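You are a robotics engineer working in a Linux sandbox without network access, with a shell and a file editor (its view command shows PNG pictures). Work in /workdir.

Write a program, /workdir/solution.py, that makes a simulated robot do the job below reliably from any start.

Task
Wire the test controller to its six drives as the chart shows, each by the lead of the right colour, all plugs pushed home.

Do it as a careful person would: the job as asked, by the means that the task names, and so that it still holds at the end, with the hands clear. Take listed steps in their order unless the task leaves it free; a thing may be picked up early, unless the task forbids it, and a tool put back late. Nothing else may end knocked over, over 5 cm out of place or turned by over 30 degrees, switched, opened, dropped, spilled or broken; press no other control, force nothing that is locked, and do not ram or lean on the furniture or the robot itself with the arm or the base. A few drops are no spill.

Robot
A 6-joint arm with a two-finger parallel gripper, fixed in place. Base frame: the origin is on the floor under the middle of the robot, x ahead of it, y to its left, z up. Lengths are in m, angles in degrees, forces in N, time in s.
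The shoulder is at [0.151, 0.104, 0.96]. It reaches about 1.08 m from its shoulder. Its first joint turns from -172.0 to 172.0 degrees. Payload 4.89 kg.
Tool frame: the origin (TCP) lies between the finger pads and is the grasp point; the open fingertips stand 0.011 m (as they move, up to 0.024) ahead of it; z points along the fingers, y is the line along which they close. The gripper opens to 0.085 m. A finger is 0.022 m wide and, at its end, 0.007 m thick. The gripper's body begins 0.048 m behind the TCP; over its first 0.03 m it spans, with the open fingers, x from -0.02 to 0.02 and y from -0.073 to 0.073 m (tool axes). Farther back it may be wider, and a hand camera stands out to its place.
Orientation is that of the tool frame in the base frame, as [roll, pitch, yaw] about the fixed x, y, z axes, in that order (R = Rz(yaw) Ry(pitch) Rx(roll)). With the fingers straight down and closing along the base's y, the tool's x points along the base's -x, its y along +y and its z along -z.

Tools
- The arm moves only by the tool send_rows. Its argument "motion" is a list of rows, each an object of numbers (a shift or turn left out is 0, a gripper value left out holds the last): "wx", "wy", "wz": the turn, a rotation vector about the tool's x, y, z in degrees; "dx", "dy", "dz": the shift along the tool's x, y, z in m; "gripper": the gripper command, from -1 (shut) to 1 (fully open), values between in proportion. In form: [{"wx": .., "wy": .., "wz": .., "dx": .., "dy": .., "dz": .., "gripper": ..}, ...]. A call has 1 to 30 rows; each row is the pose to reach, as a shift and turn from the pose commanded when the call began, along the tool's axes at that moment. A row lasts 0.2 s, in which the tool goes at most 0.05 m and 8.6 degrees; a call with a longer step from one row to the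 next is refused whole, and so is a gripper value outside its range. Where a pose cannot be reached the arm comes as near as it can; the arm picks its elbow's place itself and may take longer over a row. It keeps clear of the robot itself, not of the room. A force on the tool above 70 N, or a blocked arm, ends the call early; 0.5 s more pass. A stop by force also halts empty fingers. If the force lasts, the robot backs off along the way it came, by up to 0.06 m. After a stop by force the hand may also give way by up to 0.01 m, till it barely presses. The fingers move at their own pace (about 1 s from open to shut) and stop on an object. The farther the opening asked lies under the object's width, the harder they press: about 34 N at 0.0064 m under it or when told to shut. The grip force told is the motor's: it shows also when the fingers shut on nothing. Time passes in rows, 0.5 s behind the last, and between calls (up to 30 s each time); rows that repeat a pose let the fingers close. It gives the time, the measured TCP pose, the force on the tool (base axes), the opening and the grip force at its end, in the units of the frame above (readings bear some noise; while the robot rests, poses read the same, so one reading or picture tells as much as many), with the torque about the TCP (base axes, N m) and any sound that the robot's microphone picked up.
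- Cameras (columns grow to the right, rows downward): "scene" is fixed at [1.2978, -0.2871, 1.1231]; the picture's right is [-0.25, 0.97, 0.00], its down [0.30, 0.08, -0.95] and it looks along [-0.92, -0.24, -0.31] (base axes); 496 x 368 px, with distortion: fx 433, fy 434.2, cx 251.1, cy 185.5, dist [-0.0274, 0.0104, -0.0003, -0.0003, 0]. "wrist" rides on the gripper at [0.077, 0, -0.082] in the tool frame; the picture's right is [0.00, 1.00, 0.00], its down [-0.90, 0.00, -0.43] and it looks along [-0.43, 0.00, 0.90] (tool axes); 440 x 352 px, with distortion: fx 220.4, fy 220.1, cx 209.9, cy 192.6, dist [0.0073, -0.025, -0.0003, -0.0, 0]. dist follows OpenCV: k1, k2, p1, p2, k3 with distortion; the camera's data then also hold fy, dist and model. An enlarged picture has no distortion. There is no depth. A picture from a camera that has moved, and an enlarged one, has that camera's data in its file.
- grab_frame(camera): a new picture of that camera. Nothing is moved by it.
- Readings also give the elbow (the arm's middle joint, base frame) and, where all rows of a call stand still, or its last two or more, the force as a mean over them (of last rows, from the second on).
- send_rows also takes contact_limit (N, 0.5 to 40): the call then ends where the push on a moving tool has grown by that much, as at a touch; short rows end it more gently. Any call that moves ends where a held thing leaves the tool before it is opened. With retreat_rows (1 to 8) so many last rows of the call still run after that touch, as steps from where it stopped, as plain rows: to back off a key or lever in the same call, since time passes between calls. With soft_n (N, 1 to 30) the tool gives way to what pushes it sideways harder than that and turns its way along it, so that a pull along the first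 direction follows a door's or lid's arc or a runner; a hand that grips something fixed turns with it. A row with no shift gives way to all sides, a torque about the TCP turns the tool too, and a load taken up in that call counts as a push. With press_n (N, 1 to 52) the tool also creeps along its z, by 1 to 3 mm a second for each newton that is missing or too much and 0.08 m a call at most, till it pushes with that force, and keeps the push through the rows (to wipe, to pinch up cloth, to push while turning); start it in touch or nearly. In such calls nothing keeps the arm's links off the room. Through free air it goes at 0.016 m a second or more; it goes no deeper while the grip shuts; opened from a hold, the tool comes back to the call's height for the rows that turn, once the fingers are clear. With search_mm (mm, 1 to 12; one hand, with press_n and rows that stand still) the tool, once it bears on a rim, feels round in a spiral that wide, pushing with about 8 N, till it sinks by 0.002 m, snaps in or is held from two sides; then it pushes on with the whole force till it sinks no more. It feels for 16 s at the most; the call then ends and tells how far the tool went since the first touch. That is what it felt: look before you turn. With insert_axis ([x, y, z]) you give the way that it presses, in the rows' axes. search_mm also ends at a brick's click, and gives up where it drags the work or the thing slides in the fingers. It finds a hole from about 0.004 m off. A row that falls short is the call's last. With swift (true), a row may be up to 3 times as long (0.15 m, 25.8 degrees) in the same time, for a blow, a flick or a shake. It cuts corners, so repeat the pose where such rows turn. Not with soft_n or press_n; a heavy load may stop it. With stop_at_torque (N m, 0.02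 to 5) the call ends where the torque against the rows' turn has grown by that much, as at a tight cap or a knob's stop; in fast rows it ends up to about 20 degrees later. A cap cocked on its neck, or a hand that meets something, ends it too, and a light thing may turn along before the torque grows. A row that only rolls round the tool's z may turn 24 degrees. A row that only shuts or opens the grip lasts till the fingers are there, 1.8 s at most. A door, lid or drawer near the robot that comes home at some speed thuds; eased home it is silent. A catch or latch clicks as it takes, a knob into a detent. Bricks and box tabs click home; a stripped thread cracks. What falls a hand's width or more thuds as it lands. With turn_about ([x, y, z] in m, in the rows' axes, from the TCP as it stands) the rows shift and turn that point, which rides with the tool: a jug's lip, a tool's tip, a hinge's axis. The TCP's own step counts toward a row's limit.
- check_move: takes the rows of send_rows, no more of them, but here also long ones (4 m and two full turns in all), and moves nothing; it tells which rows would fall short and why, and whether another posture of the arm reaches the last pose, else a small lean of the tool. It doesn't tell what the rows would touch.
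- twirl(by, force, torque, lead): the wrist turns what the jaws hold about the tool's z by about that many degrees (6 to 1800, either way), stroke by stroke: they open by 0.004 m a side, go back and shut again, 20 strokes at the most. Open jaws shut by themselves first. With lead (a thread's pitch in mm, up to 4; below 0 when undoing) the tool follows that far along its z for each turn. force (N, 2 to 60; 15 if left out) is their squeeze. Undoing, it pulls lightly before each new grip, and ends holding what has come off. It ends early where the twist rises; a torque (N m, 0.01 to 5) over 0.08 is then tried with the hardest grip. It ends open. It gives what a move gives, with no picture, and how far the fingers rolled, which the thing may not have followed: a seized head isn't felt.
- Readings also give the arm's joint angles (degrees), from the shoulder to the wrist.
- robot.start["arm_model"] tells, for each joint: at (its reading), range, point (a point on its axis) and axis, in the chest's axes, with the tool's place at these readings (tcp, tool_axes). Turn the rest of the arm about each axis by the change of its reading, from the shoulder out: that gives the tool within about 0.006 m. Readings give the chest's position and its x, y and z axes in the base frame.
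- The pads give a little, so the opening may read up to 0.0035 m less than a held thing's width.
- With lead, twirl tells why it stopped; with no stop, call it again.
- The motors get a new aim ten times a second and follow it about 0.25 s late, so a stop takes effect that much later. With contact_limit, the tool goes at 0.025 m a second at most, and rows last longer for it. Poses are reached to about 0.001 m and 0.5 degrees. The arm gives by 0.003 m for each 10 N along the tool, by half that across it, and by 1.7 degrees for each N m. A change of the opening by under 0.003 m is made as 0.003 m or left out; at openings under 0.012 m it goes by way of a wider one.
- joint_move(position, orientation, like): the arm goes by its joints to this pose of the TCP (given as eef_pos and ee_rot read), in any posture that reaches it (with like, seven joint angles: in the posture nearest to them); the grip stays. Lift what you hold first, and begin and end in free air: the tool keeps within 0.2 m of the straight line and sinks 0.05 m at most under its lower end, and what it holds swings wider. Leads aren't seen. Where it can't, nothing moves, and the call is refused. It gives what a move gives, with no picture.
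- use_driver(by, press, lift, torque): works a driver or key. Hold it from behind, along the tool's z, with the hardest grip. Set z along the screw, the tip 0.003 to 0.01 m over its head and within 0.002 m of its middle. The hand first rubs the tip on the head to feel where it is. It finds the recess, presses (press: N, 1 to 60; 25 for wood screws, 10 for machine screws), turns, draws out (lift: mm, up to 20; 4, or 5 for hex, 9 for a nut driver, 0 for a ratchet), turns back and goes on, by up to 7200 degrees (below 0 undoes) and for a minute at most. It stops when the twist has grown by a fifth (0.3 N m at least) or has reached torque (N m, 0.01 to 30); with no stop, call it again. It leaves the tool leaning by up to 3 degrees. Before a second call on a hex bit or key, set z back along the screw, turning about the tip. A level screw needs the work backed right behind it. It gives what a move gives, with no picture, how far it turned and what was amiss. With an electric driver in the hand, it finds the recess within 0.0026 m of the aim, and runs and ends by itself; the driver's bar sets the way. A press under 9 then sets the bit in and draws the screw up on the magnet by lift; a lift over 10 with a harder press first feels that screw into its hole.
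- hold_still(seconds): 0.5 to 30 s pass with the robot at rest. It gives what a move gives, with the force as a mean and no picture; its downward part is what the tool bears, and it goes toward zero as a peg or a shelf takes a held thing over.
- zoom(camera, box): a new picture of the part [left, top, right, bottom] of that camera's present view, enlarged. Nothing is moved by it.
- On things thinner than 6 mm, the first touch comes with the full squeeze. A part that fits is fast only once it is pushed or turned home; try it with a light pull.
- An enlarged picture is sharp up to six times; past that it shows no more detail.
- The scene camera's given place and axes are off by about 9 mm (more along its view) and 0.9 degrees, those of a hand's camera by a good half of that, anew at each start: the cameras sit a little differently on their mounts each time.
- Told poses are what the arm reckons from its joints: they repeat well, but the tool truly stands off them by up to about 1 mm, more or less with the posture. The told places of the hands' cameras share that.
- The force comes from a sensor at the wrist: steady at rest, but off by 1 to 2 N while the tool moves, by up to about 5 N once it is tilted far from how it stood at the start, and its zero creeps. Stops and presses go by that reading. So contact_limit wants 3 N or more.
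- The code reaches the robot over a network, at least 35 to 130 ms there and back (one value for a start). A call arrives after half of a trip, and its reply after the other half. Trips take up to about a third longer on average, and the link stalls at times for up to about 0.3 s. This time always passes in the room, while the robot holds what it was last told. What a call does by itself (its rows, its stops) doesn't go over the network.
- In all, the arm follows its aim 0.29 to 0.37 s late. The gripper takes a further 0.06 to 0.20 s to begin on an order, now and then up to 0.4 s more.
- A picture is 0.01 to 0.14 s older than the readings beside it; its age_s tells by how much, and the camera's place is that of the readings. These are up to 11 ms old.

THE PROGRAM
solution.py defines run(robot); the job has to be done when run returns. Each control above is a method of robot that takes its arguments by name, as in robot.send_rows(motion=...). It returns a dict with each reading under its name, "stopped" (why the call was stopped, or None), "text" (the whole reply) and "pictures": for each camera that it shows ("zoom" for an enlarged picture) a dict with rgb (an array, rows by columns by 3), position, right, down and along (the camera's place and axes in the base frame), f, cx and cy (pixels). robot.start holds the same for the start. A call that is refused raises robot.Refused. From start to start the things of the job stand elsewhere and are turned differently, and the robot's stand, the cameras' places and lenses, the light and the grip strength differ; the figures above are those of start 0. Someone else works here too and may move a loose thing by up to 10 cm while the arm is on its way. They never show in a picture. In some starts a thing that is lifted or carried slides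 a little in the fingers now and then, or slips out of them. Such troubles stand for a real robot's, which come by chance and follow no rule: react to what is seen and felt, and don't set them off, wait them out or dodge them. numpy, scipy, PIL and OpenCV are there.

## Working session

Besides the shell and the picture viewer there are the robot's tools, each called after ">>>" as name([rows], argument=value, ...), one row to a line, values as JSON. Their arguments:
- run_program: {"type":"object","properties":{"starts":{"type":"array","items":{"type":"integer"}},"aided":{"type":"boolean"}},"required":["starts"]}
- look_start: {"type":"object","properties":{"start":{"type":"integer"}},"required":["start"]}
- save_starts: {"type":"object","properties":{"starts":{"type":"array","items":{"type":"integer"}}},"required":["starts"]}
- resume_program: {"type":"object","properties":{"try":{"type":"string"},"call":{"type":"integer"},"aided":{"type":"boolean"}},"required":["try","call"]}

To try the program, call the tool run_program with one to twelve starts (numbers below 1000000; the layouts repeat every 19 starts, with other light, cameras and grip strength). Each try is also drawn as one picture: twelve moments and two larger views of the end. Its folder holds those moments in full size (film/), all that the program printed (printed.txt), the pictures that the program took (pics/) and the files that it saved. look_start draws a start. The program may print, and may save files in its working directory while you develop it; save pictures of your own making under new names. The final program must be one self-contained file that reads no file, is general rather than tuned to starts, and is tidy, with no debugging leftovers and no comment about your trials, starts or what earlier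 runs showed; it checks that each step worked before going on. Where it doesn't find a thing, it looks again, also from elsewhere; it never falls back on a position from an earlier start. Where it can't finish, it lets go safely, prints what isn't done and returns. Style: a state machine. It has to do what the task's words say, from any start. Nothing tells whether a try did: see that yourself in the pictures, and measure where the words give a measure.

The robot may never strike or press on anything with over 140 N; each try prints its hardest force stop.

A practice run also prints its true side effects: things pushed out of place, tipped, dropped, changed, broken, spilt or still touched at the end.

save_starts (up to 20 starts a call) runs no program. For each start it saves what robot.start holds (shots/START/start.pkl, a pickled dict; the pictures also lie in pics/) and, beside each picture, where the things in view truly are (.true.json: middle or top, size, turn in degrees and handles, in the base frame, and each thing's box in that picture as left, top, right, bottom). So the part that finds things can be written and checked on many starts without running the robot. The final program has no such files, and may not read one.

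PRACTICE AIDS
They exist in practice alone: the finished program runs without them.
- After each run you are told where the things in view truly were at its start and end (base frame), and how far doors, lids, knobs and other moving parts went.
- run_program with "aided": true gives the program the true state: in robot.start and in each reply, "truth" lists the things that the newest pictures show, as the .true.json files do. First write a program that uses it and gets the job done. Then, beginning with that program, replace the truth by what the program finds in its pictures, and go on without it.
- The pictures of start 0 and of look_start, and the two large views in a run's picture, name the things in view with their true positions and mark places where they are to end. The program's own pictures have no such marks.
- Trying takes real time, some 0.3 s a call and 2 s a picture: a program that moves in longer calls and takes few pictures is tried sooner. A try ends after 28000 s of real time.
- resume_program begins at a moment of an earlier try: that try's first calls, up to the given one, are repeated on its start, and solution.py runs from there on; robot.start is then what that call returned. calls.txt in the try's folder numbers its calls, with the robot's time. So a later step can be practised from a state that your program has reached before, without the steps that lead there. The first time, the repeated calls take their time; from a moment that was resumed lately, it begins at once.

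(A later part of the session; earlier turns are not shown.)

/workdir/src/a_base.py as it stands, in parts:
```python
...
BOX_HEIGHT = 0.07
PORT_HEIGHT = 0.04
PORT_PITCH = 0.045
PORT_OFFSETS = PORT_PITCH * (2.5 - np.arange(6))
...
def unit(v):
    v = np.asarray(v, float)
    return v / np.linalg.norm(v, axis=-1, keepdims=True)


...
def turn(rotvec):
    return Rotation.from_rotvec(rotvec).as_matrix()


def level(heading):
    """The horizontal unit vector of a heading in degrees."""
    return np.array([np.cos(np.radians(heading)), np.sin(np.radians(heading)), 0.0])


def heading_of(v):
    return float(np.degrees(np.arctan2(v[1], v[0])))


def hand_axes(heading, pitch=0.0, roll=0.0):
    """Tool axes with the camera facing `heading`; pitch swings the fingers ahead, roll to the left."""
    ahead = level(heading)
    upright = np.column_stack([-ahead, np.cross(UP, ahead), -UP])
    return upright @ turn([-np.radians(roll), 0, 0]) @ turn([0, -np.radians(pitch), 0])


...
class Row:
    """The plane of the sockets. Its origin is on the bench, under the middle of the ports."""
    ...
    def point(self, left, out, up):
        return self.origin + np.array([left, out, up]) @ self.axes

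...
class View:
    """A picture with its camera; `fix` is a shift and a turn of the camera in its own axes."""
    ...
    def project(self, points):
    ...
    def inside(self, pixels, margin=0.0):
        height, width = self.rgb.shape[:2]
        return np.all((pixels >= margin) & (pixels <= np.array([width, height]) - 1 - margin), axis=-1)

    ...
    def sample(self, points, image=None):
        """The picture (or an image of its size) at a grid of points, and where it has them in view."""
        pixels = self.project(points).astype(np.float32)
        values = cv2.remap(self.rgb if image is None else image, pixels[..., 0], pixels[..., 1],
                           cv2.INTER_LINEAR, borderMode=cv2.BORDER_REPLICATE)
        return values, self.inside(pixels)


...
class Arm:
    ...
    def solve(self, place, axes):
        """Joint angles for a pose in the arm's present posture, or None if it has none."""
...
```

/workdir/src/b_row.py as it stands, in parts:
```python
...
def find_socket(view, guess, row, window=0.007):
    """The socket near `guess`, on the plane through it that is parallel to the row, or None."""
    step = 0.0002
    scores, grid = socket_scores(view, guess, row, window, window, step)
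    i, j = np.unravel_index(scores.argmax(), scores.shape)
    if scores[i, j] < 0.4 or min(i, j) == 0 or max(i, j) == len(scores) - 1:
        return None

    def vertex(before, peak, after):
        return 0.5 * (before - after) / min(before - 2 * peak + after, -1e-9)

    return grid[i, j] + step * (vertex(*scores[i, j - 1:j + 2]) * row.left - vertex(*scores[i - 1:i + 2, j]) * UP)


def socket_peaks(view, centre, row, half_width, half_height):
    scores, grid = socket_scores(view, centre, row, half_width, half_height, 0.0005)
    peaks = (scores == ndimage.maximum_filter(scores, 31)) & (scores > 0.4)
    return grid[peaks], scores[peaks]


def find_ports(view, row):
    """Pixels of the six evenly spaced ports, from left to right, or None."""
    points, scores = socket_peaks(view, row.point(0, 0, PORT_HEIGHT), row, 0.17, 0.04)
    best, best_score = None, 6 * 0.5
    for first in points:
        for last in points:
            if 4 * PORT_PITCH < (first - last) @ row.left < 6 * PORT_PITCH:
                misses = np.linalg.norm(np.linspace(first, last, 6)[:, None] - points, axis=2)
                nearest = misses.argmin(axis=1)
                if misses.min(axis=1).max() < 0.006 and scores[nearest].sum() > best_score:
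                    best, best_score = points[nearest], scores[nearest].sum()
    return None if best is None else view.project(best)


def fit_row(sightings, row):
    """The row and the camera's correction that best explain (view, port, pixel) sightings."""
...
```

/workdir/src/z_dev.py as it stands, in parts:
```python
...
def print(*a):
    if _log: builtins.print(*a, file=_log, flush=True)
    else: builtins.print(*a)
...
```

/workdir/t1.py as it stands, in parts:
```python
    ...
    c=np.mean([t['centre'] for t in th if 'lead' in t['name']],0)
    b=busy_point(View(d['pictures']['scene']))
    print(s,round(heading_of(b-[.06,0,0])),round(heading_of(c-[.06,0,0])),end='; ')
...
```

```bash
cd /workdir/runs; grep -v "^   #" 008_start27/log.txt | cut -c1-250; for d in 008*; do echo $d; grep -E "^-?1 " $d/log.txt | cut -c1-200; done
```

```text
busy [ 0.6729 -0.4972  0.76  ] -39.05632022367668
0 [Row(origin=array([ 0.5225, -0.5699,  0.74  ]), heading=-89.32459898421814), Row(origin=array([ 0.5232, -0.5692,  0.74  ]), heading=-89.28796374011891), Row(origin=array([ 0.4782, -0.5761,  0.74  ]), heading=-86.75388840463103)]
Row(origin=array([ 0.5281, -0.5655,  0.7394]), heading=np.float64(-89.65308122346984)) [ 0.     -0.      0.     -0.      0.0018  0.0013] 0.0714456623027898
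[0, 1, 2, 3, 4, 5] Row(origin=array([ 0.5278, -0.5704,  0.7407]), heading=np.float64(-89.80144469771196)) [ 0.0003  0.0022  0.002  -0.0104 -0.0005  0.0038] 0.06294570076819249
[0, 1, 2, 3, 4, 5] Row(origin=array([ 0.5307, -0.5692,  0.7362]), heading=np.float64(-89.95666367320591)) [ 0.0041 -0.0011  0.0047 -0.0093 -0.0038  0.0057] 0.07438021580590683
[0, 1, 2, 3, 4, 5] Row(origin=array([ 0.5307, -0.5692,  0.7364]), heading=np.float64(-90.0216945407018)) [ 0.0041 -0.0008  0.0047 -0.0089 -0.004   0.0068] 0.08236478325985187
1 [[0.2, 0.04], [0.285, 0.04], [0.37, 0.04], [0.3605, 0.036], [0.337, 0.0315], [0.2445, 0.03], [0.395, 0.028]] [0.8861 0.8941 0.8748 0.447  0.4526 0.4392 0.4183]
1 [[0.2, 0.0405], [0.285, 0.0405], [0.37, 0.0405], [0.311, 0.0345], [0.163, 0.028], [0.395, 0.028]] [0.8935 0.918  0.8807 0.4032 0.4009 0.4473]
-1 [[-0.371, 0.0515], [-0.158, 0.0415], [-0.369, 0.041], [-0.2845, 0.041], [-0.1995, 0.0405], [-0.344, 0.032], [-0.33, 0.0315], [-0.366, 0.028]] [0.4608 0.4029 0.7382 0.8695 0.869  0.502  0.4657 0.4593]
-1 [[-0.3695, 0.041], [-0.285, 0.041], [-0.2, 0.041], [-0.394, 0.028]] [0.9159 0.9261 0.8627 0.4041]
ROW [ 0.5307 -0.5692  0.7364] -90.02 [ 0.0041 -0.0008  0.0047 -0.0089 -0.004   0.0068] 0.08
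008_start22
1 [[0.3645, 0.05], [0.3415, 0.0465], [0.2, 0.0405], [0.285, 0.0405], [0.37, 0.0405], [0.3395, 0.036], [0.2435, 0.0305], [0.1975, 0.0295], [0.33, 0.0295], [0.37, 0.0295], [0.167, 0.029], [0.3185, 0.028
1 [[0.336, 0.0485], [0.2005, 0.0405], [0.285, 0.0405], [0.37, 0.0405], [0.253, 0.0355], [0.175, 0.031], [0.336, 0.03], [0.201, 0.0295], [0.3715, 0.0295], [0.3105, 0.028], [0.395, 0.028]] [0.4451 0.885
-1 [[-0.3595, 0.052], [-0.1605, 0.043], [-0.3585, 0.042], [-0.3695, 0.0405], [-0.2845, 0.0405], [-0.1995, 0.0405], [-0.3105, 0.0365], [-0.2855, 0.0295], [-0.394, 0.028], [-0.3475, 0.028], [-0.3315, 0.
-1 [[-0.234, 0.045], [-0.3695, 0.041], [-0.2845, 0.041], [-0.2, 0.041], [-0.163, 0.0325], [-0.199, 0.0295], [-0.394, 0.028]] [0.4187 0.8774 0.8789 0.8656 0.4198 0.4321 0.4167]
008_start26
1 [[0.339, 0.051], [0.2, 0.04], [0.285, 0.04], [0.3705, 0.04], [0.36, 0.0355], [0.337, 0.033], [0.2045, 0.0295], [0.375, 0.029], [0.3855, 0.029], [0.244, 0.028], [0.267, 0.028], [0.288, 0.028], [0.395
1 [[0.336, 0.045], [0.2005, 0.04], [0.2855, 0.04], [0.3705, 0.04], [0.2525, 0.038], [0.3365, 0.036], [0.1755, 0.031], [0.196, 0.03], [0.368, 0.0295], [0.282, 0.0285], [0.2515, 0.028], [0.326, 0.028], 
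-1 [[-0.356, 0.0515], [-0.2115, 0.044], [-0.3695, 0.0415], [-0.285, 0.0415], [-0.1755, 0.0415], [-0.2, 0.041], [-0.159, 0.039], [-0.3305, 0.034], [-0.1955, 0.031], [-0.185, 0.031], [-0.2865, 0.0305], 
-1 [[-0.234, 0.048], [-0.3695, 0.0415], [-0.285, 0.0415], [-0.2005, 0.0415], [-0.311, 0.038], [-0.234, 0.0375], [-0.2095, 0.0335], [-0.3245, 0.0325], [-0.1765, 0.032], [-0.1995, 0.0305], [-0.368, 0.03
008_start27
1 [[0.2, 0.04], [0.285, 0.04], [0.37, 0.04], [0.3605, 0.036], [0.337, 0.0315], [0.2445, 0.03], [0.395, 0.028]] [0.8861 0.8941 0.8748 0.447  0.4526 0.4392 0.4183]
1 [[0.2, 0.0405], [0.285, 0.0405], [0.37, 0.0405], [0.311, 0.0345], [0.163, 0.028], [0.395, 0.028]] [0.8935 0.918  0.8807 0.4032 0.4009 0.4473]
-1 [[-0.371, 0.0515], [-0.158, 0.0415], [-0.369, 0.041], [-0.2845, 0.041], [-0.1995, 0.0405], [-0.344, 0.032], [-0.33, 0.0315], [-0.366, 0.028]] [0.4608 0.4029 0.7382 0.8695 0.869  0.502  0.4657 0.459
-1 [[-0.3695, 0.041], [-0.285, 0.041], [-0.2, 0.041], [-0.394, 0.028]] [0.9159 0.9261 0.8627 0.4041]
008_start32
1 [[0.3295, 0.0415], [0.3405, 0.0405], [0.1995, 0.04], [0.285, 0.04], [0.37, 0.04], [0.2435, 0.0305], [0.201, 0.029], [0.3545, 0.029], [0.3675, 0.029], [0.3855, 0.028], [0.3945, 0.028]] [0.4664 0.4825
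1 [[0.336, 0.0515], [0.1995, 0.0395], [0.285, 0.0395], [0.3705, 0.0395], [0.336, 0.036], [0.3105, 0.032], [0.2005, 0.0285], [0.368, 0.0285], [0.395, 0.028]] [0.4639 0.8703 0.8826 0.8571 0.4961 0.4348 
-1 [[-0.3105, 0.052], [-0.1635, 0.048], [-0.3395, 0.043], [-0.369, 0.041], [-0.2845, 0.041], [-0.2, 0.041], [-0.33, 0.0375], [-0.2375, 0.0325], [-0.3445, 0.0315], [-0.1995, 0.03], [-0.3935, 0.028]] [0
-1 [[-0.234, 0.052], [-0.2845, 0.0415], [-0.2, 0.0415], [-0.369, 0.041], [-0.3435, 0.039], [-0.234, 0.038], [-0.324, 0.0305], [-0.1995, 0.0305], [-0.1605, 0.029], [-0.394, 0.028]] [0.402  0.8583 0.834
008_start33
1 [[0.2955, 0.049], [0.3365, 0.0435], [0.367, 0.0435], [0.4125, 0.0425], [0.158, 0.042], [0.245, 0.042], [0.208, 0.036], [0.2815, 0.032], [0.368, 0.032], [0.409, 0.032], [0.246, 0.0315], [0.2955, 0.03
1 [[0.4125, 0.043], [0.2455, 0.0425], [0.3295, 0.0425], [0.1585, 0.042], [0.289, 0.038], [0.372, 0.0365], [0.41, 0.032], [0.2465, 0.0315], [0.3635, 0.03], [0.333, 0.0295], [0.2, 0.029], [0.302, 0.028]
-1 [[-0.3525, 0.0505], [-0.351, 0.0425], [-0.24, 0.0395], [-0.155, 0.0395], [-0.2145, 0.033], [-0.1865, 0.0305], [-0.1575, 0.029]] [0.536  0.5373 0.819  0.7261 0.4081 0.4022 0.4504]
-1 [[-0.161, 0.0485], [-0.155, 0.0395], [-0.239, 0.039], [-0.325, 0.0385], [-0.2805, 0.0355], [-0.1945, 0.035], [-0.155, 0.028]] [0.4002 0.4005 0.8242 0.847  0.4386 0.4216 0.461 ]
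008_start35
1 [[0.364, 0.052], [0.2, 0.0405], [0.285, 0.0405], [0.3395, 0.04], [0.37, 0.04], [0.315, 0.0325], [0.256, 0.031], [0.244, 0.0305], [0.1965, 0.0295], [0.3505, 0.029], [0.3705, 0.029], [0.33, 0.028], [0
1 [[0.3355, 0.05], [0.2, 0.041], [0.285, 0.041], [0.3695, 0.041], [0.31, 0.0385], [0.197, 0.0305], [0.3705, 0.0295], [0.2855, 0.029], [0.385, 0.0285], [0.3105, 0.028], [0.3945, 0.028]] [0.4265 0.8551 
-1 [[-0.3555, 0.052], [-0.3695, 0.0405], [-0.2845, 0.0405], [-0.2, 0.0405], [-0.3315, 0.0395], [-0.2585, 0.036], [-0.201, 0.0295], [-0.3315, 0.029], [-0.156, 0.029], [-0.394, 0.028]] [0.473  0.8463 0.
-1 [[-0.234, 0.043], [-0.3695, 0.0405], [-0.285, 0.0405], [-0.2, 0.0405], [-0.246, 0.0335], [-0.2595, 0.033], [-0.2025, 0.03], [-0.1625, 0.03], [-0.2325, 0.0295], [-0.3945, 0.028]] [0.4117 0.8461 0.86
```

```bash
cd /workdir; grep -v "^   #" runs/008_start33/log.txt | cut -c1-150 | head -6; cat > off.py <<'E'
import pickle, glob, os, sys
__name__='offline'
SRC=sorted(f for f in glob.glob('/workdir/src/[a-s]_*.py'))
for _f in SRC: exec(compile(open(_f).read(),_f,'exec'))
np.set_printoptions(precision=4,suppress=True,linewidth=200)
def load(run):
    d=glob.glob(f'/workdir/runs/{run}*')[0]
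    f=open(d+'/rec.pkl','rb'); out=[('start',{},pickle.load(f))]
    try:
        while True: out.append(pickle.load(f))
    except Exception: pass
    return out
def pic(rec,i):
    p=rec[i][2]['pictures']; return p.get('zoom') or p.get('wrist') or p.get('scene')
def pics(rec): return [i for i in range(1,len(rec)) if isinstance(rec[i][2],dict) and rec[i][2].get('pictures')]
def show(ims,nc=4,sc=1.0,names=None,out='/workdir/tmp/v.png'):
    H=int(ims[0].shape[0]*sc); W=int(ims[0].shape[1]*sc); o=[]
    for k,i in enumerate(ims):
        if i.ndim==2: i=np.dstack([i]*3)
        i=cv2.resize(np.ascontiguousarray(np.clip(i,0,255).astype(np.uint8)[:,:,::-1]),(W,H),interpolation=cv2.INTER_CUBIC if sc>=1 else cv2.INTER_AREA)
        if names: cv2.putText(i,str(names[k]),(4,14),0,0.5,(0,0,255),1)
        o.append(i)
    while len(o)%nc: o.append(np.zeros_like(o[0]))
    cv2.imwrite(out,np.vstack([np.hstack(o[i:i+nc]) for i in range(0,len(o),nc)]))
E
sed -i "s/^__name__='offline'$//" off.py
python3 - <<'E'
from off import *
r=load('008_start33'); P=pics(r); print(P)
r2=load('008_start22'); P2=pics(r2)
show([pic(r,i)['rgb'] for i in [P[1],P[2],P[3],P[4]]]+[pic(r2,i)['rgb'] for i in [P2[6],P2[-3],P2[-2],P2[-1]]])
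E
```

```text
busy [ 0.6442 -0.4874  0.76  ] -39.83503150547115
0 [Row(origin=array([ 0.3793, -0.6259,  0.74  ]), heading=-86.48247395759829), Row(origin=array([ 0.4268, -0.6168,  0.74  ]), heading=-88.649637469064
Row(origin=array([ 0.4342, -0.6322,  0.7244]), heading=np.float64(-89.01664500927497)) [ 0.     -0.      0.      0.0008 -0.0189 -0.0107] 0.46693755942
[4, 5] Row(origin=array([ 0.4171, -0.6163,  0.723 ]), heading=np.float64(-92.3435007649701)) [-0.0147 -0.0235 -0.0009 -0.028  -0.0136  0.0304] 1.30561
[0, 1, 2, 3, 4, 5] Row(origin=array([ 0.4271, -0.618 ,  0.7178]), heading=np.float64(-90.71858868519551)) [-0.0063 -0.0235  0.003  -0.0267 -0.0117  0.
[0, 1, 2, 3, 4, 5] Row(origin=array([ 0.4328, -0.6193,  0.7334]), heading=np.float64(-89.58321908314603)) [-0.0055 -0.0059 -0.0077 -0.0043  0.0047 -0.
[2, 4, 6, 8, 10, 12, 14, 16, 18, 20, 22, 23]
```

View /workdir/tmp/v.png

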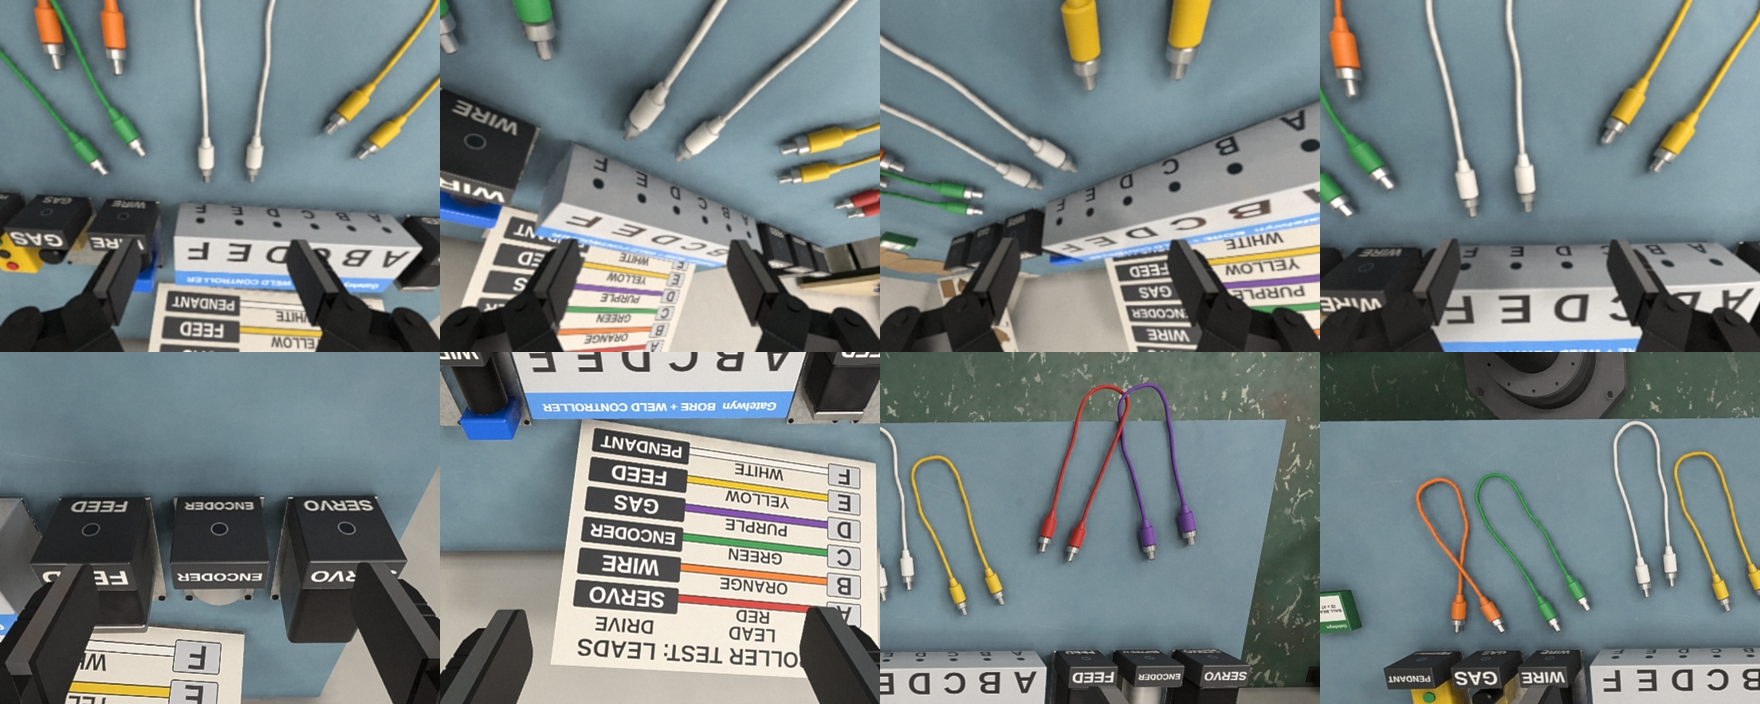

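```bash
cd /workdir; cat > t1.py <<'E'
from off import *
ims=[]
def bench(rgb):
    f=rgb[::3,::3].reshape(-1,3).astype(np.float32)
    m=(f[:,2]>1.08*f[:,0])&(f[:,2]>0.98*f[:,1])&(f[:,1]>1.03*f[:,0])&(f[:,2]>70)
    return np.median(f[m],0)
items=[]
for run in ['008_start22','008_start26','008_start27','008_start32','008_start33','008_start35']:
    r=load(run); P=pics(r)
    items.append((run,np.vstack([pic(r,i)['rgb'][60:290] for i in P[-2:]])))
    print(run,[bench(pic(r,i)['rgb']) for i in (P[1],P[2],P[-2])])
for s in [0,1,2,4,9,11,14,16,17,18]:
    items.append((s,pickle.load(open(f'shots/{s}/start.pkl','rb'))['pictures']['wrist']['rgb']))
for name,rgb in items:
    T=bench(rgb); n=(rgb/T).astype(np.float32)
    hsv=cv2.cvtColor(n,cv2.COLOR_RGB2HSV).reshape(-1,3)
    m=(hsv[:,1]>0.6)&(hsv[:,2]>0.8)
    h=(hsv[m,0]+30)%360-30
    out=[]
    for lo,hi in [(-15,10),(10,27),(27,60),(100,170),(260,330)]:
        k=(h>lo)&(h<hi)
        out.append('%s s%.2f v%.2f'%(np.round(np.percentile(h[k],[10,50,90])).astype(int),np.median(hsv[m][k,1]),np.median(hsv[m][k,2])) if k.sum()>30 else '-')
    print(name,T,' | '.join(out))
E
python3 t1.py
```

```text
008_start22 [array([103., 126., 134.], dtype=float32), array([ 98., 119., 128.], dtype=float32), array([119., 141., 150.], dtype=float32)]
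008_start26 [array([137., 158., 164.], dtype=float32), array([128., 149., 155.], dtype=float32), array([159., 181., 187.], dtype=float32)]
008_start27 [array([ 97., 118., 130.], dtype=float32), array([102., 121., 132.], dtype=float32), array([108., 132., 144.], dtype=float32)]
008_start32 [array([ 88., 112., 122.], dtype=float32), array([ 92., 116., 125.], dtype=float32), array([108., 135., 146.], dtype=float32)]
008_start33 [array([118., 142., 151.], dtype=float32), array([115., 138., 147.], dtype=float32), array([134., 158., 167.], dtype=float32)]
008_start35 [array([117., 142., 147.], dtype=float32), array([108., 131., 136.], dtype=float32), array([146., 173., 178.], dtype=float32)]
008_start22 [118. 141. 149.] [2 3 4] s0.72 v1.36 | [17 18 20] s0.74 v1.75 | [35 36 37] s0.72 v1.75 | - | -
008_start26 [147. 168. 173.] [2 3 5] s0.70 v1.48 | [16 19 23] s0.70 v1.65 | [33 36 43] s0.68 v1.63 | - | -
008_start27 [110. 135. 147.] [2 3 3] s0.71 v1.35 | [18 19 20] s0.75 v1.83 | [35 35 37] s0.73 v1.68 | - | -
008_start32 [110. 137. 149.] [2 3 4] s0.72 v1.32 | [16 18 19] s0.75 v1.79 | [35 36 38] s0.72 v1.74 | - | -
008_start33 [137. 162. 171.] [2 3 4] s0.71 v1.26 | [17 19 23] s0.72 v1.74 | [34 35 39] s0.70 v1.64 | - | -
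008_start35 [143. 169. 175.] [3 3 4] s0.70 v1.34 | [18 20 21] s0.71 v1.57 | [37 38 41] s0.66 v1.59 | - | -
0 [140. 165. 173.] [3 4 9] s0.70 v1.29 | - | [35 37 39] s0.77 v1.65 | - | -
1 [184. 202. 208.] - | - | [38 40 43] s0.62 v1.30 | - | -
2 [120. 143. 152.] [2 3 5] s0.72 v1.33 | [17 19 20] s0.76 v1.75 | [34 36 37] s0.74 v1.50 | - | -
4 [114. 133. 143.] [2 3 4] s0.67 v1.33 | - | [34 35 37] s0.70 v1.76 | - | -
9 [112. 136. 148.] [3 4 5] s0.72 v1.23 | [16 18 19] s0.73 v1.58 | [34 36 37] s0.75 v1.82 | - | -
11 [120. 138. 147.] [3 3 4] s0.74 v1.27 | [18 20 21] s0.71 v1.63 | [36 38 39] s0.82 v1.80 | - | -
14 [107. 128. 131.] [3 4 7] s0.74 v1.41 | [17 19 21] s0.69 v1.37 | [34 37 37] s0.82 v1.98 | - | -
16 [142. 170. 182.] [3 3 4] s0.73 v1.32 | [19 22 23] s0.76 v1.79 | [34 36 37] s0.62 v1.20 | - | -
17 [118. 140. 149.] [3 3 6] s0.72 v1.36 | - | [36 38 40] s0.66 v1.60 | - | -
18 [131. 150. 162.] [2 3 4] s0.70 v1.40 | [18 19 20] s0.70 v1.40 | [36 38 39] s0.73 v1.69 | - | -
```

```bash
cd /workdir; sed -i 's/^PORT_HEIGHT = 0.04$/PORT_HEIGHT = 0.036/' src/a_base.py
python3 - <<'E'
s=open('src/b_row.py').read()
s=s.replace("row, 0.17, 0.04)","row, 0.3, 0.04)").replace("best, best_score = None, 6 * 0.5","best, best_score = None, 0.0")
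s=s.replace("(scores > 0.4)\n","(scores > 0.6)\n").replace("if scores[i, j] < 0.4 or","if scores[i, j] < 0.55 or")
open('src/b_row.py','w').write(s)
E
cat > src/c_plug.py <<'E'


# ----------------------------------------------------------------------------------- colours

# Hue range and least saturation of each lead, once the bench's own colour is divided out.
HUES = {"red": (-14, 10.5, 0.46), "orange": (10.5, 29, 0.48), "yellow": (29, 62, 0.46),
        "green": (95, 175, 0.38), "purple": (255, 330, 0.3)}
COLOURS = (*HUES, "white")


def ramp(values, middle, width):
    return np.clip((values - middle) / width + 0.5, 0, 1).astype(np.float32)


def bench_colour(rgb):
    pixels = rgb[::3, ::3].reshape(-1, 3).astype(np.float32)
    red, green, blue = pixels.T
    bluish = (blue > 1.08 * red) & (blue > 0.97 * green) & (green > 1.03 * red) & (blue > 70) & (blue < 1.6 * red)
    return np.median(pixels[bluish], axis=0) if bluish.mean() > 0.02 else None


def colour_maps(rgb, bench):
    """For each lead's colour, how much each pixel looks like it (0 to 1)."""
    relative = cv2.GaussianBlur(rgb.astype(np.float32), (0, 0), 0.5) / bench.astype(np.float32)
    hue, saturation, value = cv2.split(cv2.cvtColor(relative, cv2.COLOR_RGB2HSV))
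    hue = (hue + 25) % 360 - 25
    maps = {name: ramp(saturation, least, 0.18) * ramp(value, 0.3, 0.2) * ((hue > low) & (hue <= high))
            for name, (low, high, least) in HUES.items()}
    neutral = ramp(relative[..., 0] / np.maximum(relative[..., 2], 0.01), 1.1, 0.08) * ramp(-saturation, -0.4, 0.08)
    maps["white"] = neutral * ramp(relative[..., 1], 1.05, 0.35) * (hue < 70)
    return maps


# ------------------------------------------------------------------------------------- plugs

# A plug's corners from the cord to the tip: distance along its axis from the barrel's middle, radius.
PLUG_PROFILE = 0.001 * np.array([(-22, 2), (-22, 3.4), (-12, 5.1), (-12, 6.6), (-9.8, 8), (10.6, 8), (12, 7),
                                 (12.6, 8), (19.2, 8), (20, 7.2), (20, 4.5), (31, 4.5), (32, 3.5), (32, 0)])
PLUG_REAR, BARREL_REAR, BARREL_FRONT, PLUG_SHOULDER, PLUG_TIP = -0.022, -0.012, 0.012, 0.020, 0.032
PLUG_RADIUS = 0.008
CORD_RADIUS = 0.002
CORD_LENGTH = 0.35


@dataclass
class Plug:
    colour: str
    centre: np.ndarray      # the middle of the barrel
    axis: np.ndarray        # toward the tip
    score: float = 0.0

    def along(self, distance):
        return self.centre + distance * self.axis


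def plug_radius(along):
    return np.interp(along, PLUG_PROFILE[:, 0] + 1e-7 * np.arange(len(PLUG_PROFILE)), PLUG_PROFILE[:, 1],
                     left=CORD_RADIUS, right=0.0)


def plug_outline(centre, axis, eye):
    """Points of a plug's outline as seen from `eye`, and their outward normals."""
    eye_along = (eye - centre) @ axis
    toward = eye - centre - eye_along * axis
    distance = np.linalg.norm(toward)
    toward = toward / distance
    side = np.cross(axis, toward)
    edges = np.diff(PLUG_PROFILE, axis=0)
    tilts = np.arctan2(-edges[:, 1], edges[:, 0])
    samples = []
    for (start, radius), (length, growth), tilt in zip(PLUG_PROFILE, edges, tilts):
        if length > 0.004:
            share = np.linspace(0.08, 0.92, round(length / 0.0015))
            along, radii = start + share * length, radius + share * growth
            cosine = np.clip((radii - np.tan(tilt) * (eye_along - along)) / distance, -1, 1)
            samples.append(np.column_stack([along, radii, np.arccos(cosine), np.full(len(share), tilt)]))
    for (along, radius), before, after in zip(PLUG_PROFILE[1:], tilts, tilts[1:]):
        count = round(np.pi * radius / 0.001)
        angles = (np.arange(count) + 0.5) * np.pi / count
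        tilt = np.arctan((radius - distance * np.cos(angles)) / (eye_along - along + 1e-9))
        corner = np.column_stack([np.full(count, along), np.full(count, radius), angles, tilt])
        samples.append(corner[(tilt >= before) & (tilt <= after)])
    samples = np.vstack(samples)
    along, radius, angle, tilt = np.vstack([samples, samples * [1, 1, -1, 1]]).T[..., None]
    outward = np.cos(angle) * toward + np.sin(angle) * side
    points = centre + along * axis + radius * outward
    normals = np.cos(tilt) * outward + np.sin(tilt) * axis
    sight = points[:, None] - centre + unit(eye - points)[:, None] * np.arange(0.001, 0.02, 0.001)[:, None]
    depth = sight @ axis
    hidden = np.linalg.norm(sight - depth[..., None] * axis, axis=-1) < plug_radius(depth) - 0.00015
    visible = ~hidden.any(axis=1)
    return points[visible], normals[visible]


def find_edges(view, points, normals, reach):
    """How far along its normal each outline point finds an edge in the picture, and how clear it is."""
    pixel = np.linalg.norm(points.mean(axis=0) - view.place) / view.focal[0]
    step = pixel / 2
    offsets = np.arange(-round(reach / step) - 3, round(reach / step) + 4) * step
    tangents = np.cross(normals, unit(points - view.place))
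    lines = points[:, None] + offsets[:, None] * normals[:, None]
    image = np.sqrt(view.rgb.astype(np.float32) + 20)
    colours = np.mean([view.sample(lines + shift * pixel * tangents[:, None], image)[0] for shift in (-1, 0, 1)], 0)
    slope = np.linalg.norm(ndimage.gaussian_filter1d(colours, 1.6, axis=1, order=1), axis=-1)
    weighted = slope * np.exp(-0.5 * (offsets / (0.8 * reach)) ** 2)
    weighted[:, 1:-1] *= (slope[:, 1:-1] >= slope[:, :-2]) & (slope[:, 1:-1] >= slope[:, 2:])
    best = weighted[:, 2:-2].argmax(axis=1) + 2
    before, peak, after = (slope[np.arange(len(points)), best + k] for k in (-1, 0, 1))
    found = offsets[best] + step * np.clip(0.5 * (before - after) / np.minimum(before - 2 * peak + after, -1e-9), -1, 1)
    clear = np.clip(weighted[np.arange(len(points)), best] / 0.3, 0, 1)
    return found, clear * view.inside(view.project(points), 3)


def fit_plug(views, plug, frame, spread, reaches=(0.003, 0.002, 0.0012, 0.0008, 0.0006)):
    """Refine a plug on the edges in `views`; its score becomes the share of its outline that fits.

    `spread` tells how far the pose may be off: three shifts and three turns along the columns of `frame`.
    """
    change = np.zeros(6)
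    centre, axis = plug.centre, plug.axis
    for reach in reaches:
        slopes, misses, clears = [], [], []
        for view in views:
            points, normals = plug_outline(centre, axis, view.place)
            found, clear = find_edges(view, points, normals, reach)
            slopes.append(np.hstack([normals @ frame, np.cross(points - centre, normals) @ frame]))
            misses.append(found)
            clears.append(clear)
        slopes, misses, clears = np.vstack(slopes), np.concatenate(misses), np.concatenate(clears)
        step, left, tolerance = np.zeros(6), misses, max(0.4 * reach, 0.0002)
        for _ in range(6):
            weights = clears / (1 + (left / tolerance) ** 2) ** 2 / (3 * tolerance) ** 2
            normal = slopes.T @ (slopes * weights[:, None]) + np.diag(1 / spread ** 2)
            step = np.linalg.solve(normal, slopes.T @ (weights * misses) - change / spread ** 2)
            left = misses - slopes @ step
        change += step
        centre, axis = centre + frame @ step[:3], turn(frame @ step[3:]) @ axis
    return Plug(plug.colour, centre, axis, float(np.mean((np.abs(left) < 0.0004) * (clears > 0.3))))


def plug_pattern(colour, heading, step):
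    """Weights that sum a colour map to about 1 over a plug that lies along `heading`, and less elsewhere."""
    reach = round(0.04 / step)
    rows, columns = np.mgrid[-reach:reach + 1, -reach:reach + 1] * step
    along = columns * np.cos(heading) + rows * np.sin(heading)
    aside = np.abs(rows * np.cos(heading) - columns * np.sin(heading))

    def part(rear, front, inner, outer):
        mask = ramp(along, rear, step) * ramp(-along, -front, step) * ramp(-aside, -outer, step)
        mask = mask * ramp(aside, inner, step) if inner else mask
        return mask / mask.sum()

    pattern = (0.7 * part(-0.011, 0.011, 0, 0.007) + 0.2 * part(-0.021, -0.013, 0, 0.0035)
               + 0.1 * part(-0.028, -0.023, 0, 0.0018)
               - 0.5 * part(-0.012, 0.016, 0.0105, 0.0135) - 0.25 * part(-0.026, -0.016, 0.0065, 0.0105))
    if colour == "white":
        return pattern - 0.15 * part(0.034, 0.039, 0, 0.004)
    return pattern - 0.4 * part(0.015, 0.03, 0, 0.005)


def spot_plugs(colour, image, grid, step, least=0.45):
    """Plugs lying flat in a colour map that is laid out on the level `grid`, the clearest first."""
    thick = cv2.blur(image, (round(0.011 / step) | 1,) * 2)
    seeds = np.argwhere((thick > 0.55) & (thick == ndimage.maximum_filter(thick, round(0.012 / step) | 1)))
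    across, down = unit(grid[0, 1] - grid[0, 0]), unit(grid[1, 0] - grid[0, 0])
    headings = np.radians(np.arange(0, 360, 10))
    patterns = [plug_pattern(colour, heading, step) for heading in headings]
    slack = round(0.012 / step)
    pad = len(patterns[0]) // 2 + slack
    padded = np.pad(image, pad)
    plugs, tried = [], []
    for seed in seeds:
        if any(np.linalg.norm(seed - other) * step < 0.008 for other in tried) or len(tried) > 40:
            continue
        tried.append(seed)
        window = padded[seed[0]:seed[0] + 2 * pad + 1, seed[1]:seed[1] + 2 * pad + 1]
        scores = np.array([cv2.matchTemplate(window, pattern, cv2.TM_CCORR) for pattern in patterns])
        k, i, j = np.unravel_index(scores.argmax(), scores.shape)
        centre = grid[tuple(seed)] + step * ((j - slack) * across + (i - slack) * down)
        axis = np.cos(headings[k]) * across + np.sin(headings[k]) * down
        plugs.append(Plug(colour, centre, axis, float(scores.max())))
    kept = []
    for plug in sorted(plugs, key=lambda plug: -plug.score):
        if plug.score > least and all(np.linalg.norm(plug.centre - other.centre) > 0.0145 for other in kept):
            kept.append(plug)
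    return kept
E
cat >> off.py <<'E'
import json
def truth(layout):
    th={}
    for c in ['scene','wrist']:
        for t in json.load(open(f'/workdir/shots/{layout%19}/pics/000_{c}.true.json'))['things']:
            if 'plug' in t['name']: th[tuple(t['centre'])]=t
    return list(th.values())
def draw(view,plug,im=None,sc=1,col=(0,255,255)):
    if im is None: im=cv2.resize(view.rgb,None,fx=sc,fy=sc,interpolation=cv2.INTER_CUBIC)
    P,N=plug_outline(plug.centre,plug.axis,view.place)
    for u in (view.project(P)+0.5)*sc-0.5: cv2.circle(im,(int(round(u[0])),int(round(u[1]))),1,col,-1)
    return im
E
cat > t1.py <<'E'
from off import *
import time
D='runs/004_start0/'
L=lambda n,D=D: pickle.load(open(D+n+'.pkl','rb'))
row=Row(np.array([0.48,-0.62,0.74]),-90); S=[]
for n,d in [('a2',D),('a3',D),('a4',D),('c0',D),('b0','runs/003_start0/'),('c0','runs/003_start0/'),('g0','runs/006_start0/')]:
    v=View(L(n,d)); f=[find_socket(v,row.point(u,0,PORT_HEIGHT),row,0.012) for u in PORT_OFFSETS]
    k=[i for i in range(6) if f[i] is not None]
    if k: S.append((v,np.array(k),v.project([f[i] for i in k])))
import off
row,fix,e=fit_row(S,row); print(row,fix,e)
pickle.dump(fix,open('tmp/fix0.pkl','wb'))
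ims=[]
for n,d,c,h in [('e1',D,[0.8,-0.474,0.748],-77),('d1',D,[0.8,-0.474,0.748],-77),('c1',D,[0.572,-0.553,0.748],-104),('f3z','runs/005_start0/',None,-84)]:
    p=L(n,d); v=View(p,fix)
    if c is None: c=p['tcp']+[0,0,-0.019]
    else: c=np.array(c)-0.005*level(h)
    pl=fit_plug([v],Plug('x',c,level(h)),hand_axes(h),np.array([.005,.005,.005,.2,.2,.2]),(0.005,0.004,0.003,0.002,0.0012,0.0008,0.0006))
    print(n,pl.centre-c,pl.axis,heading_of(pl.axis),pl.score)
    im=draw(v,pl,sc=3); u=(v.project(pl.along(0.005))*3).astype(int)
    im=np.pad(im,((500,500),(500,500),(0,0)))[u[1]+500-420:u[1]+500+420,u[0]+500-230:u[0]+500+230] if n!='e1' else np.rot90(np.pad(im,((500,500),(500,500),(0,0)))[u[1]+500-230:u[1]+500+230,u[0]+500-420:u[0]+500+420],-1)
    ims.append(im)
show(ims)
E
python3 t1.py
```

```text
Row(origin=array([ 0.4799, -0.6197,  0.7399]), heading=np.float64(-90.0025732491899)) [ 0.0017 -0.0047  0.0027 -0.0001  0.0131 -0.0042] 0.13237604979245154
e1 [-0.0013 -0.0002 -0.0018] [ 0.2169 -0.9762 -0.008 ] -77.47357743079361 0.8384615384615385
d1 [ 0.0008 -0.0007  0.0013] [ 0.2236 -0.9725 -0.0656] -77.052801130915 0.8548387096774194
c1 [0.001  0.0004 0.0016] [-0.245  -0.9688 -0.0362] -104.19067135075996 0.9206349206349206
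f3z [-0.0007  0.0006  0.001 ] [ 0.1018 -0.9945 -0.026 ] -84.15637492122914 0.6846153846153846
```

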